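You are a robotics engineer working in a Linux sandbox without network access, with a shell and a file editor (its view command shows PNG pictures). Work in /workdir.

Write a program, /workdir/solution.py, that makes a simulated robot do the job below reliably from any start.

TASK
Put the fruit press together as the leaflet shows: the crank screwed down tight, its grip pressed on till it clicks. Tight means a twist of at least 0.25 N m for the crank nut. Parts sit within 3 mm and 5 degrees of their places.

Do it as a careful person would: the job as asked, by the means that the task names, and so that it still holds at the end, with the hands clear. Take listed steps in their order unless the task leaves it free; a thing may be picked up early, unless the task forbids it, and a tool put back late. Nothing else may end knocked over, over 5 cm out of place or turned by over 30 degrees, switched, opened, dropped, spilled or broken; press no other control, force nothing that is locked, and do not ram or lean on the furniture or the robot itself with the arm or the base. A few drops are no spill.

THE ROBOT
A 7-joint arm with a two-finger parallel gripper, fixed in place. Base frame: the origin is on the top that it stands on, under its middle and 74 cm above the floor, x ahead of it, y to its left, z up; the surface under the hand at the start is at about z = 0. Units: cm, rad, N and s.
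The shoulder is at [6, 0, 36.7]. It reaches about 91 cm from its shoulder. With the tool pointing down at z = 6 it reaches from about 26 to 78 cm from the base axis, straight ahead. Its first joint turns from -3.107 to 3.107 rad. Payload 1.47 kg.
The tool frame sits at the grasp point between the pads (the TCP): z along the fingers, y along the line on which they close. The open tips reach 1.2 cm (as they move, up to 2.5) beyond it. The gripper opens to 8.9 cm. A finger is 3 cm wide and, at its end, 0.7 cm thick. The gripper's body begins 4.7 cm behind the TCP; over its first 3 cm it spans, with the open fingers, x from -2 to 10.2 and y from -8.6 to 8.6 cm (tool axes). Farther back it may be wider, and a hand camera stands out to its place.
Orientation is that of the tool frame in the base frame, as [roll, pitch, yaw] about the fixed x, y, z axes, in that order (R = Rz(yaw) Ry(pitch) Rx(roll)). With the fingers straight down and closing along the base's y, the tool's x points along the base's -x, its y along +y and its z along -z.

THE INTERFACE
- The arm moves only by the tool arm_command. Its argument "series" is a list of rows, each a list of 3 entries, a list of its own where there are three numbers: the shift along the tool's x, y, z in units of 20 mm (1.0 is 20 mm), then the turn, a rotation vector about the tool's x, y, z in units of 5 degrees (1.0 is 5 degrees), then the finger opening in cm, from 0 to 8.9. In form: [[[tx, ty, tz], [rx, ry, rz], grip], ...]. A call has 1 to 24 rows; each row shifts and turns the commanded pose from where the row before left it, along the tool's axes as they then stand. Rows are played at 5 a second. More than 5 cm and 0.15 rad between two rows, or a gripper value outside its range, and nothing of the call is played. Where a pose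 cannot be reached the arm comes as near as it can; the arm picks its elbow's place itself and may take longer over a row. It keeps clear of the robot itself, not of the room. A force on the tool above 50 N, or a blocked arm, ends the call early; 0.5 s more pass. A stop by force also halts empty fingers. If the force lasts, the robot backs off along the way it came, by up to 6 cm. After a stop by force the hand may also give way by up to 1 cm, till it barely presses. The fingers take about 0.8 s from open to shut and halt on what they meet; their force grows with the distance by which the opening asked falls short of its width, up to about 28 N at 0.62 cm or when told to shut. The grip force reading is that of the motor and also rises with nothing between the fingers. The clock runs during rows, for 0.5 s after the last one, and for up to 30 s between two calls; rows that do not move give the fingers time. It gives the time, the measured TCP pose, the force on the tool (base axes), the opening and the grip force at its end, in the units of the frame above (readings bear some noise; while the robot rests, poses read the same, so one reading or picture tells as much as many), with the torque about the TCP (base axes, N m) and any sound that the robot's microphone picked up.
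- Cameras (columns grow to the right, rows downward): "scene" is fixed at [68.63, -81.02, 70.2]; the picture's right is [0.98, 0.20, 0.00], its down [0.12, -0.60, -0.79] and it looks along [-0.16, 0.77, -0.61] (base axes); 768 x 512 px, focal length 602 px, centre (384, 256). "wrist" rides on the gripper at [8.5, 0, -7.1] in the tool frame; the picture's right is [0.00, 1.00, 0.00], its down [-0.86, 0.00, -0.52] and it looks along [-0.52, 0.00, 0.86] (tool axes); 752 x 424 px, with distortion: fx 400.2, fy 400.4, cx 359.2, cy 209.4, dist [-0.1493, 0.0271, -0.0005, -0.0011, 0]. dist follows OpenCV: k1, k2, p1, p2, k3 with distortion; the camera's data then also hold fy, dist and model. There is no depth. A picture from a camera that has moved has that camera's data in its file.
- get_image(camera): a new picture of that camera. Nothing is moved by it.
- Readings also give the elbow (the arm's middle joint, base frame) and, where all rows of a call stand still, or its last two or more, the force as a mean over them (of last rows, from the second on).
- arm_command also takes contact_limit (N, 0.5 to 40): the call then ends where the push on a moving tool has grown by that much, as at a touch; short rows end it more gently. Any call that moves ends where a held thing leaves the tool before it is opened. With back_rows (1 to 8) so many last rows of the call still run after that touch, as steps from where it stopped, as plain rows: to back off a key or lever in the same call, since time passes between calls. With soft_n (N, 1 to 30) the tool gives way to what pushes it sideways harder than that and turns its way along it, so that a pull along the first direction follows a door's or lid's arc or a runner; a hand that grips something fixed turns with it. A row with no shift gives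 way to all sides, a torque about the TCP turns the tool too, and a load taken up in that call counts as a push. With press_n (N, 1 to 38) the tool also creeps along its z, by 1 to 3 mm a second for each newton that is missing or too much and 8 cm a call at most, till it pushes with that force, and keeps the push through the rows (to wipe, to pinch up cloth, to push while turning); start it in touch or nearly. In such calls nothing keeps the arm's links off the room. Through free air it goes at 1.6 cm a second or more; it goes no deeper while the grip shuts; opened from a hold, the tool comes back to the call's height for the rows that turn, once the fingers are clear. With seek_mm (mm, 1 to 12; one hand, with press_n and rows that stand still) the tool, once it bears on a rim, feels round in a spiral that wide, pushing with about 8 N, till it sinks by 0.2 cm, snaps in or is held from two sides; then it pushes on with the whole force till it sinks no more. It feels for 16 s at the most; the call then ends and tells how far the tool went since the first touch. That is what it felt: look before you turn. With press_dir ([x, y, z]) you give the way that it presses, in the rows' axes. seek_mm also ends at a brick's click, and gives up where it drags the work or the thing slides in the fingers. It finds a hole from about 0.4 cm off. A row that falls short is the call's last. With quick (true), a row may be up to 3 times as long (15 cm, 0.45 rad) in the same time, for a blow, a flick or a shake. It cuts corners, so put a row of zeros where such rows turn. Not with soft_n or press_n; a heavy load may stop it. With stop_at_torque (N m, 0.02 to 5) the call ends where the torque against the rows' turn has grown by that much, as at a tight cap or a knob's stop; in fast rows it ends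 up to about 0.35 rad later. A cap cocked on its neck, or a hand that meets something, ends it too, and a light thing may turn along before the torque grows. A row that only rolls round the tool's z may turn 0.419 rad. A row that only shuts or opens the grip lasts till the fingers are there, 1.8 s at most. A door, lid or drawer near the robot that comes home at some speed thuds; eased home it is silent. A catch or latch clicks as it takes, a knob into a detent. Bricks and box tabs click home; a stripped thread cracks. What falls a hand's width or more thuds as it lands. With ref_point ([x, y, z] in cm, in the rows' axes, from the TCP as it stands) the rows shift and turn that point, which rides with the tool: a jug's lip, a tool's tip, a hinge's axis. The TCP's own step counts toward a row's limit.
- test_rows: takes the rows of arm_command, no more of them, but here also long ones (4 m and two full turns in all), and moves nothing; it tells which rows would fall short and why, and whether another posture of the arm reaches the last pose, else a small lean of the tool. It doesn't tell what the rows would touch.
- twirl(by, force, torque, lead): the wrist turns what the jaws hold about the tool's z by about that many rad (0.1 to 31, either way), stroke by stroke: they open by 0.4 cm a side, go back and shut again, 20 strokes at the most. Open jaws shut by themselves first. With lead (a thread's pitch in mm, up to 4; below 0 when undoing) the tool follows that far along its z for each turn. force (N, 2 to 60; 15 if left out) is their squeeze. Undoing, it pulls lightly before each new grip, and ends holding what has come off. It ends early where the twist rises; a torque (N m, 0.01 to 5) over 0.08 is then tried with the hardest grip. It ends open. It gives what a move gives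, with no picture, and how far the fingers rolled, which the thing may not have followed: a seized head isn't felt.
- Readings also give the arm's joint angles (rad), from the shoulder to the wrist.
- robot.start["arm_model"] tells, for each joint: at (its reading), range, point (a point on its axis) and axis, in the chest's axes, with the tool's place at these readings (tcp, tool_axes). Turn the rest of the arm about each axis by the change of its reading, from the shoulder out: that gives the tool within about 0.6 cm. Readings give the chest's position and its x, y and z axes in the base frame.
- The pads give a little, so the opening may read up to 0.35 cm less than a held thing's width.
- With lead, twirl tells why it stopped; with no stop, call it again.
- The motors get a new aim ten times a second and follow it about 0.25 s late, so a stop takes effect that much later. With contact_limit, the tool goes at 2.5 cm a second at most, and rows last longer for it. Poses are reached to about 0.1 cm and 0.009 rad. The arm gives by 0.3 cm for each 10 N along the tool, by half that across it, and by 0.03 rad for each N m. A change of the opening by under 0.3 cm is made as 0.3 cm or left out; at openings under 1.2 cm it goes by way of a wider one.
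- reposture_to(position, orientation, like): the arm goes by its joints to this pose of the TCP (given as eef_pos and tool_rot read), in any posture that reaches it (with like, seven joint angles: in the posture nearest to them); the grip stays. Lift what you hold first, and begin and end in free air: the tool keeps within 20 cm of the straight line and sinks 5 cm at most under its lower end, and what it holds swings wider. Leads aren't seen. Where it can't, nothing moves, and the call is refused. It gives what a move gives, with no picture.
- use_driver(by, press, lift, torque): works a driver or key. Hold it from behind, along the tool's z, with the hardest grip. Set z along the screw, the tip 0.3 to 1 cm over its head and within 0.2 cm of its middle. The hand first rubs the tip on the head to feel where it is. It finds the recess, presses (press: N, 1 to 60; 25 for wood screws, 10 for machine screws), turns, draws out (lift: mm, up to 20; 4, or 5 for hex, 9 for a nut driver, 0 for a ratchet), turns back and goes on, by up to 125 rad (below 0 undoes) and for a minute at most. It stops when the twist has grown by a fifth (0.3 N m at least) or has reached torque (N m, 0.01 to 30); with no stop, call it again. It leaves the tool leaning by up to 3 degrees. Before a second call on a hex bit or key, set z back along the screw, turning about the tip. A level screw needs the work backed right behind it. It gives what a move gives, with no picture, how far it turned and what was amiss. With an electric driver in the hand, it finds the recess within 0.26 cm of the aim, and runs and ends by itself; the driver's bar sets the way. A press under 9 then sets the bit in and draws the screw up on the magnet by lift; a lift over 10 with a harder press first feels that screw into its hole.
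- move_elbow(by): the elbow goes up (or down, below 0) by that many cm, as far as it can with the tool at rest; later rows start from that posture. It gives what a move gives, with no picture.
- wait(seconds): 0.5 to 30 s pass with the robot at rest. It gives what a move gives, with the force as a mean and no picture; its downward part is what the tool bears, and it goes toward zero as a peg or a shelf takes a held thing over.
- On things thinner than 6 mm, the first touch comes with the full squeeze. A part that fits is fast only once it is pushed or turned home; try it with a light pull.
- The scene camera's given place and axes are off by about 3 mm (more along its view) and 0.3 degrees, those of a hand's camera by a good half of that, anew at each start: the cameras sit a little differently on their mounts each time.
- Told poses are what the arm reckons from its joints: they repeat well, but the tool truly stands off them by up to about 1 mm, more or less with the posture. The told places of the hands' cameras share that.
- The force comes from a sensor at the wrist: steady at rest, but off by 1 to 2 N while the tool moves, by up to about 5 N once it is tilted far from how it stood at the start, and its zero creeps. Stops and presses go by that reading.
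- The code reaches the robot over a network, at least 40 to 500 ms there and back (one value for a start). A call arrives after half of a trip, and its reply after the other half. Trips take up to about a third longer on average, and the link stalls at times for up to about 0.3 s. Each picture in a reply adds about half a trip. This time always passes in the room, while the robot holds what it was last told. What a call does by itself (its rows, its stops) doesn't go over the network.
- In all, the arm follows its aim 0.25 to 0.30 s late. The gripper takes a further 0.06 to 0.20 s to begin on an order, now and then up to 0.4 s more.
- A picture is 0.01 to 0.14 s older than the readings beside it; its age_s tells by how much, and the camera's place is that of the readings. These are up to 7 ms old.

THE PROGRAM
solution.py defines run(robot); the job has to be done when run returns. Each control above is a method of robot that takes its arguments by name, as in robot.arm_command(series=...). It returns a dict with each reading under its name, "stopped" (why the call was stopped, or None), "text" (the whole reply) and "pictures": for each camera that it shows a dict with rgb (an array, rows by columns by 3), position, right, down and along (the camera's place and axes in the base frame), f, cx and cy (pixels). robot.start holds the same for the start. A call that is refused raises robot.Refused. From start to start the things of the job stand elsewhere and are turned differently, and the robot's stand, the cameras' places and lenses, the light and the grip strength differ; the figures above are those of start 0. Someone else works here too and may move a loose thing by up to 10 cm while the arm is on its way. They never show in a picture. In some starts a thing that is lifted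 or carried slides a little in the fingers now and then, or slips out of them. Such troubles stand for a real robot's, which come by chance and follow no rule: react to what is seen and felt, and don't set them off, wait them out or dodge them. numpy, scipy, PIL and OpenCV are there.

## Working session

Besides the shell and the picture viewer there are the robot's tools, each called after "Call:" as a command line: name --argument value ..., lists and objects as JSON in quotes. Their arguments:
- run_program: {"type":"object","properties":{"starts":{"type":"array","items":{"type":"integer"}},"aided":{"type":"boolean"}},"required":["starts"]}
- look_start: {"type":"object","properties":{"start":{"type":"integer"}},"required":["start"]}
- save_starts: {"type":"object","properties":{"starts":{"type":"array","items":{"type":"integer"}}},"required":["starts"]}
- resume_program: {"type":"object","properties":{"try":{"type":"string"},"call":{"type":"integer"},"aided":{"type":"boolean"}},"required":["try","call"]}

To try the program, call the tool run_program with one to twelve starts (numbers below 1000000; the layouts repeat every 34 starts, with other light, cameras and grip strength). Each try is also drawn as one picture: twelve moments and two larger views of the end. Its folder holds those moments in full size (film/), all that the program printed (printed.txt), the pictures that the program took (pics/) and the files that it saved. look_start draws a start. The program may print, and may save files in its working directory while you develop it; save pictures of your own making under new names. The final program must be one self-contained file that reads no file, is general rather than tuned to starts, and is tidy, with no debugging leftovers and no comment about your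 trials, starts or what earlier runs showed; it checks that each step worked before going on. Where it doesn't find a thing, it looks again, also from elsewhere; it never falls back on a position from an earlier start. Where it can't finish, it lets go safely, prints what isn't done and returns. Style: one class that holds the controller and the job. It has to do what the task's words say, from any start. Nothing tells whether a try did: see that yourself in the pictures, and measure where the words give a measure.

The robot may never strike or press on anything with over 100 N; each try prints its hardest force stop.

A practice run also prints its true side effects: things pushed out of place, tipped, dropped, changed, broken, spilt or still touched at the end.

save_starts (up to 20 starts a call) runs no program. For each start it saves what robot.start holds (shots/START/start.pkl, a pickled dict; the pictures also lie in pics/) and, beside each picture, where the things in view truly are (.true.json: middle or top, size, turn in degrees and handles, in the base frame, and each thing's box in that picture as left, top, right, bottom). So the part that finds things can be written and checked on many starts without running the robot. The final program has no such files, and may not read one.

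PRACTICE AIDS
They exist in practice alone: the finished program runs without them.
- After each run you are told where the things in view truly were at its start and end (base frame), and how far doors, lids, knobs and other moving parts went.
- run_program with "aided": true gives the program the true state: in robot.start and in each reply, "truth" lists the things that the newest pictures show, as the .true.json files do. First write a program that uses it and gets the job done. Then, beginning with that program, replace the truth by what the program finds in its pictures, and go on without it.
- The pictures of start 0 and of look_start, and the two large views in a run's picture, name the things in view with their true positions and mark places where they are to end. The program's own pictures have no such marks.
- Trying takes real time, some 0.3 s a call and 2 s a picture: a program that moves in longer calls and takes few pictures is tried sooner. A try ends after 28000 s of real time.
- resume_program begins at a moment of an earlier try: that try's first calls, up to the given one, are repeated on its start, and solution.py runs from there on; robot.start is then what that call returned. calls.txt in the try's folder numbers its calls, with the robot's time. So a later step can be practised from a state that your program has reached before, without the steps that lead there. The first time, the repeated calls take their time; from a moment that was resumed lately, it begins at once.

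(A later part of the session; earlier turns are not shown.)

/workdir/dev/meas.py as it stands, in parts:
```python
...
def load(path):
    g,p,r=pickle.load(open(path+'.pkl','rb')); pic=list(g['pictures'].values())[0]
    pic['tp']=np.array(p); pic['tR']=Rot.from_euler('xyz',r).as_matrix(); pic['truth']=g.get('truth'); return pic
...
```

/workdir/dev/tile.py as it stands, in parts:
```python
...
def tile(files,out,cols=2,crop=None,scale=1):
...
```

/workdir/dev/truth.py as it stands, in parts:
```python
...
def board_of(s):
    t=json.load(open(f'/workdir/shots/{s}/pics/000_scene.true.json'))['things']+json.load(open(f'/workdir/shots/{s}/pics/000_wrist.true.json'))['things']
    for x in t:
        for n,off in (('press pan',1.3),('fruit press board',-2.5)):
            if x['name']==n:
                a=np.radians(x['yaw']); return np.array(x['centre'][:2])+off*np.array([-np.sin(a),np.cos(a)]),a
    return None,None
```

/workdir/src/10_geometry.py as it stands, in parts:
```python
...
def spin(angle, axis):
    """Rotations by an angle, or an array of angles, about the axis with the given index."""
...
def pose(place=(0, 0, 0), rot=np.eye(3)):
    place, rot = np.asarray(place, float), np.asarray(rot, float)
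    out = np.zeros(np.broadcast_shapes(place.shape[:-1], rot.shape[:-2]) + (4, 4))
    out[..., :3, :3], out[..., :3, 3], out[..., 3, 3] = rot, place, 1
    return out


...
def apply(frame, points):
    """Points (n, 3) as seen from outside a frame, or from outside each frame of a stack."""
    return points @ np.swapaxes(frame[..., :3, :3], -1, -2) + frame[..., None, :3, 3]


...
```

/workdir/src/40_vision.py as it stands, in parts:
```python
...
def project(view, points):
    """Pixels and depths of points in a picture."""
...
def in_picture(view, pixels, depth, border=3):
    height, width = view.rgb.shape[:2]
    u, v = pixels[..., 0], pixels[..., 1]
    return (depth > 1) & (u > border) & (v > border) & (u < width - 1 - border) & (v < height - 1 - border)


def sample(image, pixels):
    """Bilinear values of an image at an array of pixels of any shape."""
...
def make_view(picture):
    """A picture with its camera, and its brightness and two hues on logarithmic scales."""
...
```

```bash
cd /workdir; cat src/30_shapes.py src/40_vision.py; cat dev/lib.py dev/base.py dev/tile.py dev/truth.py
```

```text
# ------------------------------------------------------------------------------------------------ shapes

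CREASE, SMOOTH = 0, 1


def box(xs, ys, zs):
    return grid(xs, ys, zs)


def lathe(profile, sides=40, centre=(0, 0, 0)):
    """Corners of a convex solid of revolution with the given (radius, height) profile."""
    ring = heading(np.arange(sides) * 2 * np.pi / sides)
    return np.concatenate([ring * r + Z * z for r, z in profile]) + centre


def solid(corners):
    """A convex solid: its corners, its planes and its edges with the normals of both faces."""
    hull = ConvexHull(corners)
    edges = []
    for i, (face, neighbours) in enumerate(zip(hull.simplices, hull.neighbors)):
        for k, j in enumerate(neighbours):
            n1, n2 = hull.equations[i, :3], hull.equations[j, :3]
            if j > i and n1 @ n2 < 1 - 1e-7:
                a, b = corners[np.delete(face, k)]
                edges.append((a, b, n1, n2, CREASE if n1 @ n2 < 0.8 else SMOOTH))
    centre = (corners.min(0) + corners.max(0)) / 2
    return Record(corners=corners, planes=np.unique(hull.equations.round(6), axis=0), edges=edges,
                  centre=centre, radius=norm(corners - centre).max())


def outline(corners, normal):
    """Edges of a closed line on a face; they are seen whenever that face is."""
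    return [(a, b, normal, normal, CREASE) for a, b in zip(corners, np.roll(corners, -1, 0))]


def circle(radius, height, normal=Z, sides=24):
    return outline(lathe([(radius, height)], sides), normal)


def rectangle(frame, length, width, normal=Z):
    corners = np.array([[-1, -1, 0], [1, -1, 0], [1, 1, 0], [-1, 1, 0]]) * [length / 2, width / 2, 0]
    return outline(apply(frame, corners), normal)


def shape(bodies, lines=(), gap=0.3):
    """Sample points on the edges of a union of convex solids, and on further lines."""
    solids = [solid(corners) for corners in bodies]
    rows = []
    for owner, edges in [(s, s.edges) for s in solids] + [(None, lines)]:
        others = [s for s in solids if owner is not None and s is not owner]
        for a, b, n1, n2, kind in edges:
            count = max(1, int(round(norm(b - a) / gap)))
            for point in a + (b - a) * (np.arange(count)[:, None] + 0.5) / count:
                if all((s.planes[:, :3] @ point + s.planes[:, 3]).max() > 0.02 for s in others):
                    rows.append(np.concatenate([point, unit(b - a), n1, n2, [kind, norm(b - a) / count]]))
    rows = np.array(rows)
    return Record(solids=solids, points=rows[:, :3], tangents=rows[:, 3:6], n1=rows[:, 6:9], n2=rows[:, 9:12],
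                  crease=rows[:, 12] == CREASE, length=rows[:, 13])


# ------------------------------------------------------------------------------------------------ pictures

TONES = np.array([[1 / 3, 1, 0], [1 / 3, -1, 1], [1 / 3, 0, -1]], np.float32)


def project(view, points):
    """Pixels and depths of points in a picture."""
    local = (points - view.frame[:3, 3]) @ view.frame[:3, :3]
    depth = local[..., 2]
    near = np.maximum(depth, 0.5)
    x, y = np.clip(local[..., 0] / near, -3, 3), np.clip(local[..., 1] / near, -3, 3)
    k1, k2, p1, p2, k3 = view.dist
    r2 = x * x + y * y
    radial = 1 + r2 * (k1 + r2 * (k2 + r2 * k3))
    u = x * radial + 2 * p1 * x * y + p2 * (r2 + 2 * x * x)
    v = y * radial + p1 * (r2 + 2 * y * y) + 2 * p2 * x * y
    return np.stack([u * view.focal[0] + view.centre[0], v * view.focal[1] + view.centre[1]], -1), depth


def in_picture(view, pixels, depth, border=3):
    height, width = view.rgb.shape[:2]
    u, v = pixels[..., 0], pixels[..., 1]
    return (depth > 1) & (u > border) & (v > border) & (u < width - 1 - border) & (v < height - 1 - border)


def sample(image, pixels):
    """Bilinear values of an image at an array of pixels of any shape."""
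    flat = pixels.reshape(-1, 2).astype(np.float32)
    count = len(flat)
    flat = np.concatenate([flat, np.zeros((-count % 1024 or 1024, 2), np.float32)]).reshape(-1, 1024, 2)
    values = cv2.remap(image, flat, None, cv2.INTER_LINEAR, borderMode=cv2.BORDER_REPLICATE)
    return values.reshape((-1,) + image.shape[2:])[:count].reshape(pixels.shape[:-1] + image.shape[2:])


def make_view(picture):
    """A picture with its camera, and its brightness and two hues on logarithmic scales."""
    rot = Rotation.from_matrix(np.array([picture["right"], picture["down"], picture["along"]]).T).as_matrix()
    rgb = np.asarray(picture["rgb"])
    light = cv2.GaussianBlur(rgb.astype(np.float32) / 255, (0, 0), 0.7)
    return Record(rgb=rgb, light=light, frame=pose(picture["position"], rot),
                  focal=np.array([picture["f"], picture.get("fy", picture["f"])]),
                  centre=np.array([picture["cx"], picture["cy"]]) - 0.5,
                  dist=np.asarray(picture.get("dist", np.zeros(5)), float), masks={}, screens=[], tool=None)


def hidden(points, eye, solids, frame):
    """Which points the solids, standing at frame, hide from the eye."""
    back = inverse(frame)
    points, eye = apply(back, points), apply(back, eye[None])[0]
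    rays = eye - points
    reach = norm(rays)
    rays = rays / reach[:, None]
    out = np.zeros(len(points), bool)
    for body in solids:
        offset = body.centre - points
        along = np.clip((offset * rays).sum(1), 0, reach)
        near = np.flatnonzero(~out & (norm(offset - rays * along[:, None]) < body.radius))
        if len(near):
            gaps = points[near] @ body.planes[:, :3].T + body.planes[:, 3] + 0.015
            rates = rays[near] @ body.planes[:, :3].T
            meets = -gaps / np.where(np.abs(rates) < 1e-9, 1e-9, rates)
            enter = np.where(rates <= -1e-9, meets, 0).max(1)
            leave = np.where(rates > -1e-9, meets, np.inf).min(1)
            out[near] = np.maximum(enter, 0) < np.minimum(leave, reach[near])
    return out


def visible_edges(model, frame, view, screens=()):
    """The edge points of a shape that a picture should show, with their pixels and normals."""
    eye = view.frame[:3, 3]
    sight = unit(apply(inverse(frame), eye[None]) - model.points)
    f1, f2 = (sight * model.n1).sum(1), (sight * model.n2).sum(1)
    contour = (f1 > 0) != (f2 > 0)
    index = np.flatnonzero(contour | (model.crease & (np.minimum(f1, f2) > 0.2)))
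    points = apply(frame, model.points[index])
    pixels, depth = project(view, points)
    shown = ~hidden(points, eye, model.solids, frame)
    whole = model.length[index][shown].sum()
    shown &= in_picture(view, pixels, depth)
    for solids, place in list(view.screens) + list(screens):
        if shown.any():
            shown[shown] = ~hidden(points[shown], eye, solids, place)
    index, points, pixels, depth = index[shown], points[shown], pixels[shown], depth[shown]
    along = project(view, points + 0.02 * model.tangents[index] @ frame[:3, :3].T)[0] - pixels
    normals = unit(along[:, ::-1] * [1, -1])
    outward = project(view, points + 0.02 * (model.n1 + model.n2)[index] @ frame[:3, :3].T)[0] - pixels
    normals *= np.where((normals * outward).sum(1) < 0, -1, 1)[:, None]
    return Record(index=index, points=points, pixels=pixels, normals=normals, contour=contour[index], depth=depth,
                  weight=np.minimum(norm(along) * 50 * model.length[index] / 4, 1.0),
                  share=model.length[index].sum() / max(whole, 1e-6))


def find_edges(view, edges, window, mask=None):
    """How far along its normal the picture's nearest clear edge lies from each point, and how clear it is."""
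    steps = np.arange(-np.ceil(window) - 2, np.ceil(window) + 2.1)
    line = edges.pixels[:, None] + steps[:, None] * edges.normals[:, None]
    side = edges.normals[:, None, ::-1] * [1, -1]
    light = sum(sample(view.light, line + k * side) for k in (-1.2, 0, 1.2)) / 3
    slope = norm((light[:, 2:] - light[:, :-2]) @ TONES * [1, 1.4, 1.4]) / 2
    middle = slope[:, 1:-1]
    peak = (middle >= slope[:, :-2]) & (middle > slope[:, 2:])
    contrast = middle / (light[:, 2:-2].mean(2) + 0.03)
    clear = np.clip((contrast - 0.008) / 0.03, 0, 1) * peak
    merit = clear * (0.6 + 0.4 * np.minimum(contrast / 0.15, 1))
    if mask is not None:
        member = sample(mask, line)
        inner, outer = member[:, :-4], member[:, 4:]
        leaving = 0.3 + 0.3 * inner + 1.2 * np.maximum(inner - outer, 0) - 0.3 * np.maximum(outer - inner, 0)
        merit *= np.where(edges.contour[:, None], leaving, 0.3 + 0.7 * np.maximum(inner, outer))
    best = (merit * np.exp(-(steps[2:-2] / window) ** 2)).argmax(1)
    rows = np.arange(len(best))
    left, top, right = slope[rows, best], slope[rows, best + 1], slope[rows, best + 2]
    fine = np.clip(0.5 * (left - right) / np.minimum(left - 2 * top + right, -1e-9), -0.5, 0.5)
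    return steps[2:-2][best] + fine, clear[rows, best]


def stiffness(shifts, turns, axes=np.eye(3)):
    """A prior's information matrix from its spreads (cm, rad) along and about the given axes."""
    out = np.zeros((6, 6))
    out[:3, :3] = axes @ np.diag(np.broadcast_to(shifts, 3) ** -2.0) @ axes.T
    out[3:, 3:] = axes @ np.diag(np.broadcast_to(turns, 3) ** -2.0) @ axes.T
    return out


def fit(model, frame, views, colour=None, windows=(8, 6, 4, 3, 2, 2, 1.5), prior=None, screens=()):
    """Moves a shape onto the edges in the pictures. A prior is a pose with its information matrix."""
    anchor, hold = prior or (frame, stiffness(3.0, 1.0))
    for window in windows:
        rows, offsets, weights = [np.zeros((0, 6))], [np.zeros(0)], [np.zeros(0)]
        for view in views:
            edges = visible_edges(model, frame, view, screens)
            if len(edges.index) < 4:
                continue
            offset, clear = find_edges(view, edges, window, colour and colour_mask(view, colour))
            moved = project(view, edges.points + 0.01 * np.eye(3)[:, None])[0] - edges.pixels
            gradient = (moved * edges.normals).sum(2).T * 100
            rows.append(np.hstack([gradient, np.cross(edges.points - frame[:3, 3], gradient)]))
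            offsets.append(offset)
            weights.append(clear * edges.weight * np.where(edges.contour | (not model.solids), 1, 0.5))
        rows, offsets, weights = np.concatenate(rows), np.concatenate(offsets), np.concatenate(weights)
        step, away = np.zeros(6), difference(frame, anchor)
        damping = stiffness(0.1 * window, 0.04 * window)
        for scale in (window, 0.5 * window, 0.35 * window):
            robust = weights / (1 + ((offsets - rows @ step) / scale) ** 2) ** 2 / max(0.3 * window, 0.7) ** 2
            information = rows.T @ (rows * robust[:, None]) + hold
            step = np.linalg.solve(information + damping, rows.T @ (robust * offsets) - hold @ away)
        frame = nudged(frame, step)
    return frame


def support(model, frame, views, colour=None, screens=(), slack=1.5):
    """For each picture, the share of a shape's outline that is in sight, and the share of that which is there."""
    out = []
    for view in views:
        edges = visible_edges(model, frame, view, screens)
        if len(edges.index) < 4:
            out.append((0.0, 0.0))
            continue
        offset, clear = find_edges(view, edges, 2.0)
        found = np.minimum(2 * clear, 1) * np.clip(2 - np.abs(offset) / slack * 1.5, 0, 1)
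        if colour:
            mask = colour_mask(view, colour)
            inner, outer = (sample(mask, edges.pixels + k * edges.normals) for k in (-2.5, 2.5))
            found *= np.clip(2 * np.where(edges.contour, inner, np.maximum(inner, outer)), 0, 1)
        weight = edges.weight * np.where(edges.contour | (not model.solids), 1, 0.15)
        out.append((edges.share, (found * weight).sum() / (weight.sum() + 1e-9)))
    return np.array(out).reshape(-1, 2)


import glob,os,pickle,sys,time,json
sys.path.insert(0,'/workdir/dev')
from tile import tile
for _f in sorted(glob.glob('/workdir/src/[0-9]*.py')):
    exec(compile(open(_f).read(),_f,'exec'),globals())
np.set_printoptions(precision=3,suppress=True,linewidth=170)
def oldview(path):
    g,p,r=pickle.load(open(path+'.pkl','rb')); v=make_view(list(g['pictures'].values())[0])
    v.tool=pose(p,Rotation.from_euler('xyz',r).as_matrix()); return v
def draw(view,items,scale=2,crop=True,screens=(),pad=25):
    im=cv2.resize(view.rgb[:,:,::-1],None,fx=scale,fy=scale,interpolation=cv2.INTER_CUBIC); im=(255*(im/255.)**.75).astype(np.uint8); allp=[]
    for m,T in items:
        e=visible_edges(m,T,view,screens); allp.append(e.pixels)
        for p,c in zip((e.pixels+.5)*scale-.5,e.contour): cv2.circle(im,(int(p[0]*16),int(p[1]*16)),12,(0,255,0) if c else (255,255,0),-1,cv2.LINE_AA,4)
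    allp=np.concatenate(allp) if allp else []
    if crop and len(allp):
        lo=np.maximum((allp.min(0)-pad)*scale,0).astype(int); hi=((allp.max(0)+pad)*scale).astype(int); im=im[lo[1]:hi[1],lo[0]:hi[0]]
    return im
import numpy as np, cv2, pickle, time
from scipy.spatial.transform import Rotation as Rot
def unit(v):
    v=np.asarray(v,float); return v/np.linalg.norm(v)
def RZ(a): return Rot.from_rotvec([0,0,a]).as_matrix()
def rv(v): return Rot.from_rotvec(v).as_matrix()
DOWN=np.diag([-1.,1,-1])
class B:
    def __init__(s,robot):
        s.r=robot; s.last=robot.start; s.grip=8.9; s.n=0; s.sync()
    def sync(s):
        s.p=np.array(s.last['eef_pos'],float); s.R=Rot.from_euler('xyz',s.last['tool_rot']).as_matrix()
    def rows(s,p,R,step=4.0,ang=0.14):
        d=p-s.p; w=Rot.from_matrix(s.R.T@R).as_rotvec()
        n=max(1,int(np.ceil(max(np.linalg.norm(d)/step,np.linalg.norm(w)/ang))))
        out=[];Rc=s.R
        for i in range(n):
            out.append([list(map(float,Rc.T@d/n/2)),list(map(float,np.degrees(w/n)/5)),s.grip]); Rc=Rc@rv(w/n)
        return out
    def move(s,p,R=None,step=4.0,**k):
        p=np.array(p,float); R=s.R if R is None else R
        rows=s.rows(p,R,step)
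        for i in range(0,len(rows),24):
            s.last=s.r.arm_command(series=rows[i:i+24],**k)
            if s.last['stopped']: print('STOP',s.last['text']); break
        s.sync()
        print('err',np.round(s.p-p,2),np.round(Rot.from_matrix(s.R@R.T).as_rotvec(),3),s.last['joint angles'],s.last['clock'],list(s.last.get('pictures',{})))
    def campose(s,target,along,up,dist):
        # tool pose whose camera looks at the target
        a=unit(along); d=-np.array(up,float); d=unit(d-a*(d@a)); r=np.cross(d,a)
        C=np.array([r,d,a]).T
        Ct=np.array([[0,1,0],[-0.8561,0,-0.5168],[-0.5168,0,0.8561]]).T
        R=C@np.linalg.inv(Ct); R=Rot.from_matrix(R).as_matrix()
        return np.array(target)-a*dist-R@np.array([8.5,0,-7.1]),R
    def snap(s,name,cam='wrist'):
        g=s.r.get_image(camera=cam); pic=g['pictures'][cam]
        pickle.dump((g,s.last['eef_pos'],s.last['tool_rot']),open(f'{name}.pkl','wb'))
        cv2.imwrite(f'{name}.png',pic['rgb'][:,:,::-1]); return g
    def go(s,p,R):
        q=best_ik(p,R,np.array(s.last['joint angles']))
        if q is None: print('no ik',p); return False
        try:
            s.last=s.r.reposture_to(position=[float(x) for x in p],orientation=[float(x) for x in Rot.from_matrix(R).as_euler('xyz')],like=[float(x) for x in q])
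        except s.r.Refused as e:
            print('refused',np.round(p,1),np.round(q,2),e); return False
        s.sync()
        print('go',np.round(s.p-p,2),np.round(Rot.from_matrix(s.R@R.T).as_rotvec(),3),np.round(q,2),np.round(s.last['joint angles']-q,2),s.last['clock'],s.last['stopped'])
        return True
    def view(s,name,tg,az,el,dist,hi=24):
        z=np.array([0,0,1.]);h=np.array([np.cos(az),np.sin(az),0]); el=np.radians(el)
        p,R=s.campose(tg,h*np.cos(el)-z*np.sin(el),-(h*np.sin(el)+z*np.cos(el)),dist)
        if s.p[2]<hi-1: s.move([s.p[0],s.p[1],hi])
        if not s.go(np.array([p[0],p[1],max(p[2],hi)]),R): return
        if p[2]<hi: s.move(p,R,step=3)
        s.snap(name)
import cv2,numpy as np,sys
def tile(files,out,cols=2,crop=None,scale=1):
    ims=[]
    for f in files:
        im=cv2.imread(f) if isinstance(f,str) else f
        if crop: im=im[crop[1]:crop[3],crop[0]:crop[2]]
        if scale!=1: im=cv2.resize(im,None,fx=scale,fy=scale,interpolation=cv2.INTER_CUBIC if scale>1 else cv2.INTER_AREA)
        ims.append(im)
    h=max(i.shape[0] for i in ims); w=max(i.shape[1] for i in ims)
    ims=[np.pad(i,((0,h-i.shape[0]),(0,w-i.shape[1]),(0,0))) for i in ims]
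    while len(ims)%cols: ims.append(np.zeros_like(ims[0]))
    cv2.imwrite(out,np.vstack([np.hstack(ims[i:i+cols]) for i in range(0,len(ims),cols)]))
import json,numpy as np
def board_of(s):
    t=json.load(open(f'/workdir/shots/{s}/pics/000_scene.true.json'))['things']+json.load(open(f'/workdir/shots/{s}/pics/000_wrist.true.json'))['things']
    for x in t:
        for n,off in (('press pan',1.3),('fruit press board',-2.5)):
            if x['name']==n:
                a=np.radians(x['yaw']); return np.array(x['centre'][:2])+off*np.array([-np.sin(a),np.cos(a)]),a
    return None,None
```

View /workdir/start0/pics/000_scene.png

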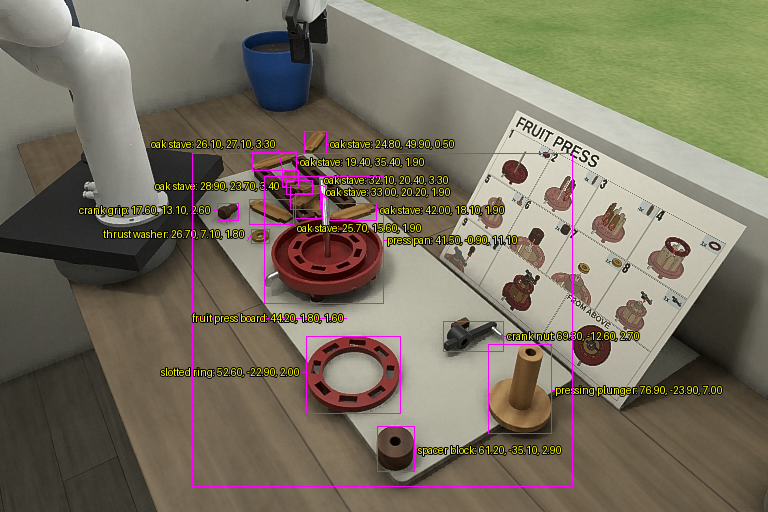

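```bash
cd /workdir; cat dev/dims.py; cat shots/0/pics/000_scene.true.json | python3 -c "
import json,sys
d=json.load(sys.stdin); print(d.keys())
for t in d['things']: print(t)"; ls runs/004_start0 runs/006_start1 | head -120
```

```text
from lib import *
import copy
d='../runs/006_start1/'
def slotted(R,sl,sw,ri,ro,z=0): return sum([rectangle(turned(k*np.pi/4)@pose([0,R,z]),sl,sw) for k in range(8)],[])+circle(ri,z,sides=48)+circle(ro,z,sides=48)
def pan_model(p):
    R,sl,sw,ri,ro,rimi,rimo,dz,top,rs=p
    return shape([lathe([(rs,5),(rs,top-.35),(rs-.1,top)])],slotted(R,sl,sw,ri,ro)+circle(rimi,dz,sides=96)+circle(rimo,dz,sides=96),gap=.37)
def ring_model(p): return shape([],slotted(*p),gap=.37)
def cam(v,he):
    w=copy.copy(v); loc=inverse(v.tool)@v.frame; w.frame=v.tool@nudged(loc,he); return w
def joint(objs,he,fit_he,its=4):
    for it in range(its):
        J=[];r=[];n=6+sum(6+len(o['p']) for o in objs); k=6
        for o in objs:
            m=o['f'](o['p']); dm=[]
            for i in range(len(o['p'])):
                q=o['p'].copy(); q[i]+=1e-4; m2=o['f'](q)
                if len(m2.points)!=len(m.points) or norm(m2.points-m.points).max()>1e-2:
                    from scipy.spatial import cKDTree
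                    j=cKDTree(m2.points).query(m.points)[1]; dd=m2.points[j]-m.points; dd[norm(dd)>1e-3]=0
                else: dd=m2.points-m.points
                dm.append(dd/1e-4)
            vs=[cam(v,he) for v in o['v']]
            o['T']=fit(m,o['T'],vs,windows=(5,4,3,2) if it==0 else (2,))
            for v0,v in zip(o['v'],vs):
                e=visible_edges(m,o['T'],v); off,c=find_edges(v,e,2.0)
                g=((project(v,e.points+.01*np.eye(3)[:,None])[0]-e.pixels)*e.normals).sum(2).T*100
                A=np.zeros((len(off),n)); A[:,k:k+3]=g; A[:,k+3:k+6]=np.cross(e.points-o['T'][:3,3],g)
                for i,dd in enumerate(dm): A[:,k+6+i]=(dd[e.index]@o['T'][:3,:3].T*g).sum(1)
                if fit_he:
                    A[:,:3]=-g@v0.tool[:3,:3]; A[:,3:6]=-np.cross(e.points-v.frame[:3,3],g)@v0.tool[:3,:3]
                w=np.sqrt(c*e.weight/(1+(off/1.)**2)); J.append(A*w[:,None]); r.append(off*w)
            k+=6+len(o['p'])
        J=np.vstack(J); r=np.concatenate(r); lam=np.ones(n)*20; lam[3:6]=1e5
        s=np.linalg.solve(J.T@J+np.diag(lam),J.T@r); he=he+s[:6]; k=6
        for o in objs:
            o['T']=nudged(o['T'],s[k:k+6]); o['p']=o['p']+s[k+6:k+6+len(o['p'])]; k+=6+len(o['p'])
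    print('rms',np.sqrt((r**2).mean()),'he',he)
    for o in objs: print(o['n'],o['p'],o['T'][:3,3],to_vector(o['T'][:3,:3]))
    return he
V=lambda s:[oldview(d+n) for n in s.split()]
pan=dict(n='pan',f=pan_model,p=np.array([5.45,2.46,1.08,4.5,6.8,9.3,9.8,0.2,14.2,.6]),T=pose([42.43,0,6.4],spin(-np.pi/4,2)),v=V('pan0 pan2 pan3 pan4 pan5'))
ring=dict(n='ring',f=ring_model,p=np.array([5.45,2.55,1.15,4.5,6.8]),T=pose([54.5,-18.4,2.6],spin(-np.pi/4,2)),v=V('ring0 ring1 ring2 nut2'))
he=joint([pan,ring],np.zeros(6),True,6)
def stave(p):
    a,b,c,hw,tw,ht,ch,cl=p
    return shape([box([-hw,hw],[-ht,ht],[-a,b]),np.vstack([box([-tw,tw],[-ht,ht],[-5.25+cl,5.25-cl]),box([-tw+ch,tw-ch],[-ht+ch,ht-ch],[-5.25,c])])],gap=.27)
st=dict(n='stave',f=stave,p=np.array([3.75,3.75,5.25,1.65,1.2,.5,.2,.4]),T=pose([53.4,18.2,5.25],spin(46*DEG,2)),v=V('st0 st1 st2'))
def plunger(p):
    R,t,r,H,rh=p
    return shape([lathe([(R,0),(R,t)]),lathe([(r,t-.1),(r,H)])],circle(rh,H),gap=.37)
pl=dict(n='plunger',f=plunger,p=np.array([4.35,1.2,1.55,11.2,.65]),T=pose([76.9,-21,1.4]),v=V('plunger1 plunger2'))
def spacer(p):
    R,H,rh=p
    return shape([lathe([(R,0),(R,H)])],circle(rh,H),gap=.27)
sp=dict(n='spacer',f=spacer,p=np.array([2.4,3,.65]),T=pose([63.9,-26.3,1.4]),v=V('spacer1 spacer2 ring0'))
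def nut(p):
    R,H,x0,x1,hy,z0,z1,px,pr,ph,rh=p; c=.15
    bar=np.vstack([box([x0+c,x1-c],[-hy,hy],[z0+c,z1-c]),box([x0+c,x1-c],[-hy+c,hy-c],[z0,z1]),box([x0,x1],[-hy+c,hy-c],[z0+c,z1-c])])
    return shape([lathe([(R,0),(R,H)]),bar,lathe([(pr,z1-.1),(pr,ph)],24,[px,0,0])],circle(rh,H)+circle(rh,0,-Z),gap=.27)
Rn=np.array([heading(126*DEG),np.cross(heading(36*DEG),heading(126*DEG)),heading(36*DEG)]).T
Rn=Rn@spin(-np.sign(Rn[2,1])*0.1,2)
nu=dict(n='nut',f=nut,p=np.array([1.5,2.5,-3.5,7.1,.75,1.45,2.45,6,.38,4.5,.6]),T=pose(np.array([60.7,-9,2.9])-2*Rn[:,0]-2.3*Rn[:,2],Rn),v=V('nut0 nut1 nut2'))
def grip(p):
    rn,z1,R,z2,z3,r4,H=p
    return shape([lathe([(rn,0),(rn,z1+.1)]),lathe([(rn,z1),(R,z2),(R-.03,z3),(r4,H-.1),(r4-.3,H)])],gap=.2)
ax=heading(64*DEG)*-np.cos(9*DEG)+Z*np.sin(9*DEG); ax=from_vector(Z*0.3)@ax
gr=dict(n='grip',f=grip,p=np.array([.85,2.1,1.3,2.75,3.7,1.1,4.2]),T=pose(np.array([29.2,9.3,2.6])-2.1*ax,swing(Z,ax)),v=V('grip0 grip1 grip2'))
ims=[]
for o in (st,pl,sp,nu,gr):
    joint([o],he,False,6)
    for v in o['v'][:3]:
        im=draw(cam(v,he),[(o['f'](o['p']),o['T'])],3,pad=10); s=min(1,330/max(im.shape[:2])); ims.append(cv2.resize(im,None,fx=s,fy=s,interpolation=cv2.INTER_AREA))
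tile(ims,'a.png',5)
dict_keys(['time_s', 'things'])
{'name': 'oak stave', 'centre': [24.8, 49.9, 0.5], 'size': [3.3, 1.0, 10.5], 'yaw': 177.0, 'tilt': 90, 'foot_top_z': [0.0, 1.0], 'box': [304, 131, 326, 153]}
{'name': 'oak stave', 'centre': [19.4, 35.4, 1.9], 'size': [3.3, 1.0, 10.5], 'yaw': 139.0, 'tilt': 90, 'foot_top_z': [1.4, 2.4], 'box': [252, 152, 296, 170]}
{'name': 'oak stave', 'centre': [28.9, 23.7, 3.4], 'size': [3.3, 1.0, 10.5], 'yaw': -135.0, 'tilt': 72, 'foot_top_z': [1.3, 5.6], 'box': [286, 180, 312, 194]}
{'name': 'oak stave', 'centre': [33.0, 20.2, 1.9], 'size': [3.3, 1.0, 10.5], 'yaw': -134.0, 'tilt': 90, 'foot_top_z': [1.4, 2.4], 'box': [295, 193, 322, 218]}
{'name': 'oak stave', 'centre': [32.1, 20.4, 3.3], 'size': [3.3, 1.0, 10.5], 'yaw': 168.0, 'tilt': 81, 'foot_top_z': [1.8, 4.8], 'box': [290, 185, 320, 209]}
{'name': 'oak stave', 'centre': [26.1, 27.1, 3.3], 'size': [3.3, 1.0, 10.5], 'yaw': -159.0, 'tilt': 74, 'foot_top_z': [1.3, 5.3], 'box': [282, 170, 298, 187]}
{'name': 'oak stave', 'centre': [25.7, 15.6, 1.9], 'size': [3.3, 1.0, 10.5], 'yaw': -114.0, 'tilt': 90, 'foot_top_z': [1.4, 2.4], 'box': [249, 199, 293, 224]}
{'name': 'oak stave', 'centre': [42.0, 18.1, 1.9], 'size': [3.3, 1.0, 10.5], 'yaw': 131.0, 'tilt': 90, 'foot_top_z': [1.4, 2.4], 'box': [329, 203, 376, 220]}
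{'name': 'slotted ring', 'centre': [52.6, -22.9, 2.0], 'size': [13.6, 13.6, 1.2], 'yaw': -173.0, 'tilt': 0, 'foot_top_z': [1.4, 2.6], 'box': [306, 336, 400, 413]}
{'name': 'pressing plunger', 'centre': [76.9, -23.9, 7.0], 'size': [8.7, 8.7, 11.2], 'yaw': -109.0, 'tilt': 0, 'foot_top_z': [1.4, 12.6], 'box': [488, 344, 551, 433]}
{'name': 'spacer block', 'centre': [61.2, -35.1, 2.9], 'size': [4.8, 4.8, 3.0], 'yaw': -76.0, 'tilt': 0, 'foot_top_z': [1.4, 4.4], 'box': [377, 426, 414, 471]}
{'name': 'thrust washer', 'centre': [26.7, 7.1, 1.8], 'size': [3.4, 3.4, 0.8], 'yaw': 158.0, 'tilt': 0, 'foot_top_z': [1.4, 2.2], 'box': [251, 229, 269, 243]}
{'name': 'crank nut', 'centre': [69.3, -12.6, 2.7], 'size': [10.6, 3.0, 4.5], 'yaw': 47.0, 'tilt': 90, 'foot_top_z': [0.6, 4.8], 'box': [443, 321, 503, 351]}
{'name': 'crank grip', 'centre': [17.6, 13.1, 2.6], 'size': [2.6, 2.6, 4.2], 'yaw': 149.0, 'tilt': 81, 'foot_top_z': [0.5, 4.6], 'box': [217, 203, 238, 220]}
{'name': 'press pan', 'centre': [41.5, -0.9, 11.1], 'size': [19.6, 22.2, 19.4], 'yaw': -45.0, 'tilt': 0, 'foot_top_z': [1.4, 20.8], 'box': [264, 176, 383, 303]}
{'name': 'fruit press board', 'centre': [44.2, 1.8, 1.6], 'size': [84.0, 32.0, 3.1], 'yaw': -45.0, 'tilt': 0, 'foot_top_z': [0.0, 3.1], 'box': [192, 153, 572, 486]}
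runs/004_start0:
calls.txt
film
film.png
leaf0.pkl
leaf0.png
leaf1.pkl
leaf1.png
leaf2.pkl
leaf2.png
leaf3.pkl
leaf3.png
leaf4.pkl
leaf4.png
leaf5.pkl
leaf5.png
leaf6.pkl
leaf6.png
pics
printed.txt
solution.py

runs/006_start1:
calls.txt
film
film.png
grip0.pkl
grip0.png
grip1.pkl
grip1.png
grip2.pkl
grip2.png
hand0.pkl
hand0.png
hand1.pkl
hand1.png
hand2.pkl
hand2.png
hand3.pkl
hand3.png
hand4.pkl
hand4.png
hand5.pkl
hand5.png
hand6.pkl
hand6.png
hand7.pkl
hand7.png
handw0.pkl
handw0.png
handw1.pkl
handw1.png
handw2.pkl
handw2.png
handw3.pkl
handw3.png
handw4.pkl
handw4.png
handw5.pkl
handw5.png
handw6.pkl
handw6.png
handw7.pkl
handw7.png
nut0.pkl
nut0.png
nut1.pkl
nut1.png
nut2.pkl
nut2.png
pan0.pkl
pan0.png
pan2.pkl
pan2.png
pan3.pkl
pan3.png
pan4.pkl
pan4.png
pan5.pkl
pan5.png
pics
plunger1.pkl
plunger1.png
plunger2.pkl
plunger2.png
printed.txt
ring0.pkl
ring0.png
ring1.pkl
ring1.png
ring2.pkl
ring2.png
solution.py
spacer1.pkl
spacer1.png
spacer2.pkl
spacer2.png
st0.pkl
st0.png
st1.pkl
st1.png
st2.pkl
st2.png
```

View /workdir/runs/004_start0/leaf2.png

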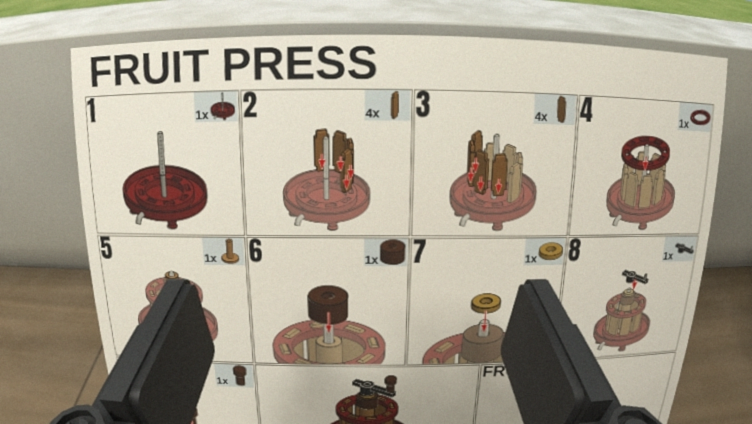

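View /workdir/dev/sheet0.png

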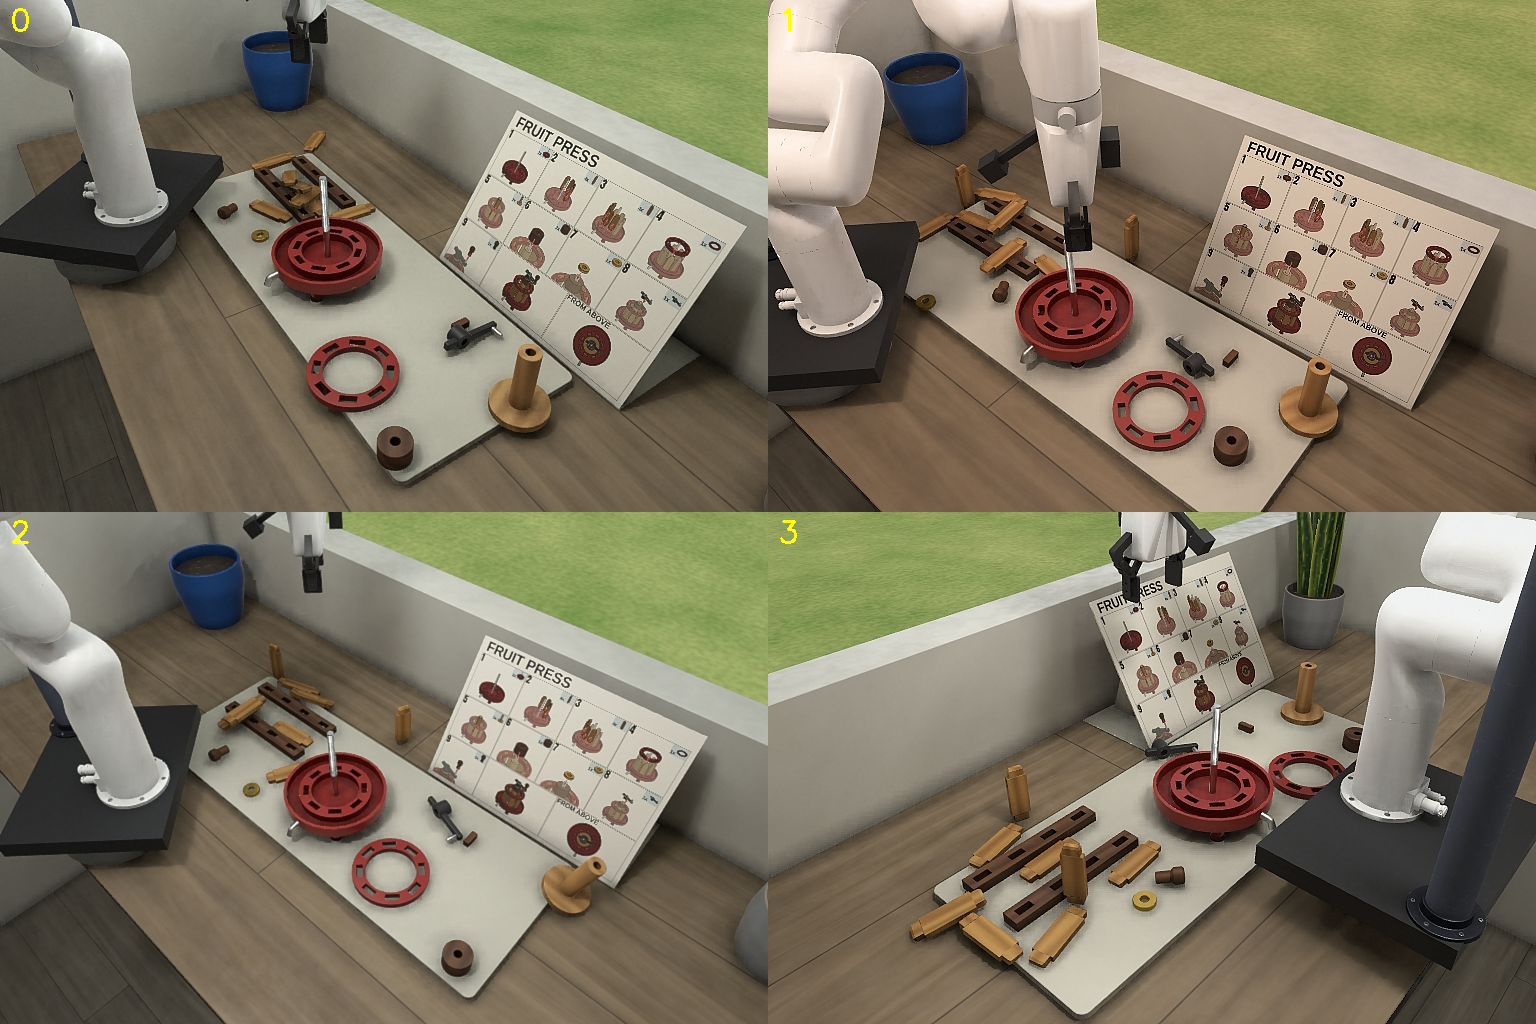

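```bash
cd /workdir; python3 -c "
import cv2
from dev.tile import tile
tile(['runs/004_start0/leaf%d.png'%i for i in range(7) if i!=2],'dev/a.png',2)
im=cv2.imread('runs/004_start0/leaf2.png')[85:240,240:575]
cv2.imwrite('dev/b.png',cv2.resize(im,None,fx=4,fy=4,interpolation=cv2.INTER_CUBIC))"
```

```text
(no output)
```

View /workdir/dev/b.png

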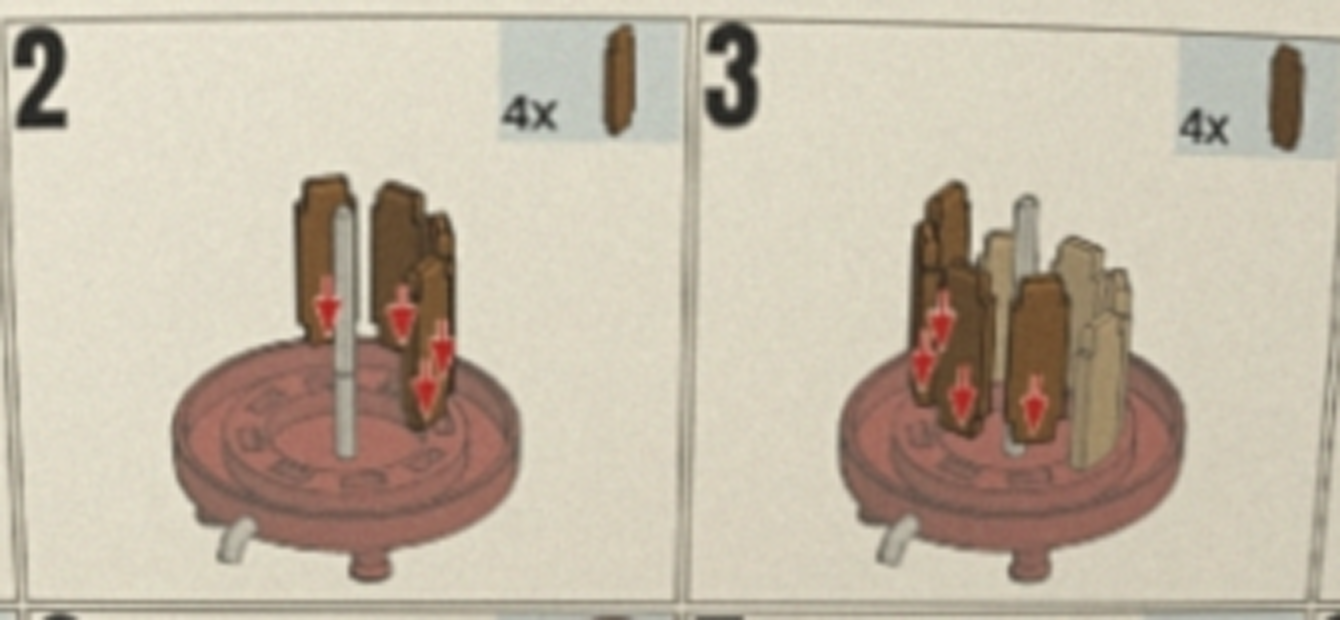

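```bash
cd /workdir/dev; cat > room.py <<'E'
from lib import *
from truth import board_of
ims=[]
for s in (0,3,2,10,15,9):
    st=pickle.load(open(f'../shots/{s}/start.pkl','rb')); v=make_view(st['pictures']['scene'])
    c,a=board_of(s); B=pose([*c,0],spin(a,2))
    us=np.arange(-100,100,.25); vs=np.arange(70,-60,-.25)
    P=np.stack(np.meshgrid(us,vs),-1); P=np.concatenate([P,0*P[...,:1]],-1)
    px,d=project(v,apply(B,P.reshape(-1,3))); im=sample(v.rgb,px); im[~in_picture(v,px,d,0)]=0
    im=im.reshape(len(vs),len(us),3)[:,:,::-1].copy()
    for u in range(-100,100,10): cv2.line(im,((u+100)*4,0),((u+100)*4,6 if u%50 else 520),(0,255,255),1)
    for w in range(-50,70,10): cv2.line(im,(0,(70-w)*4),(8 if w%50 else 800,(70-w)*4),(0,255,255),1)
    ims.append(im)
tile(ims,'a.png',2)
E
python3 room.py
```

```text
(no output)
```

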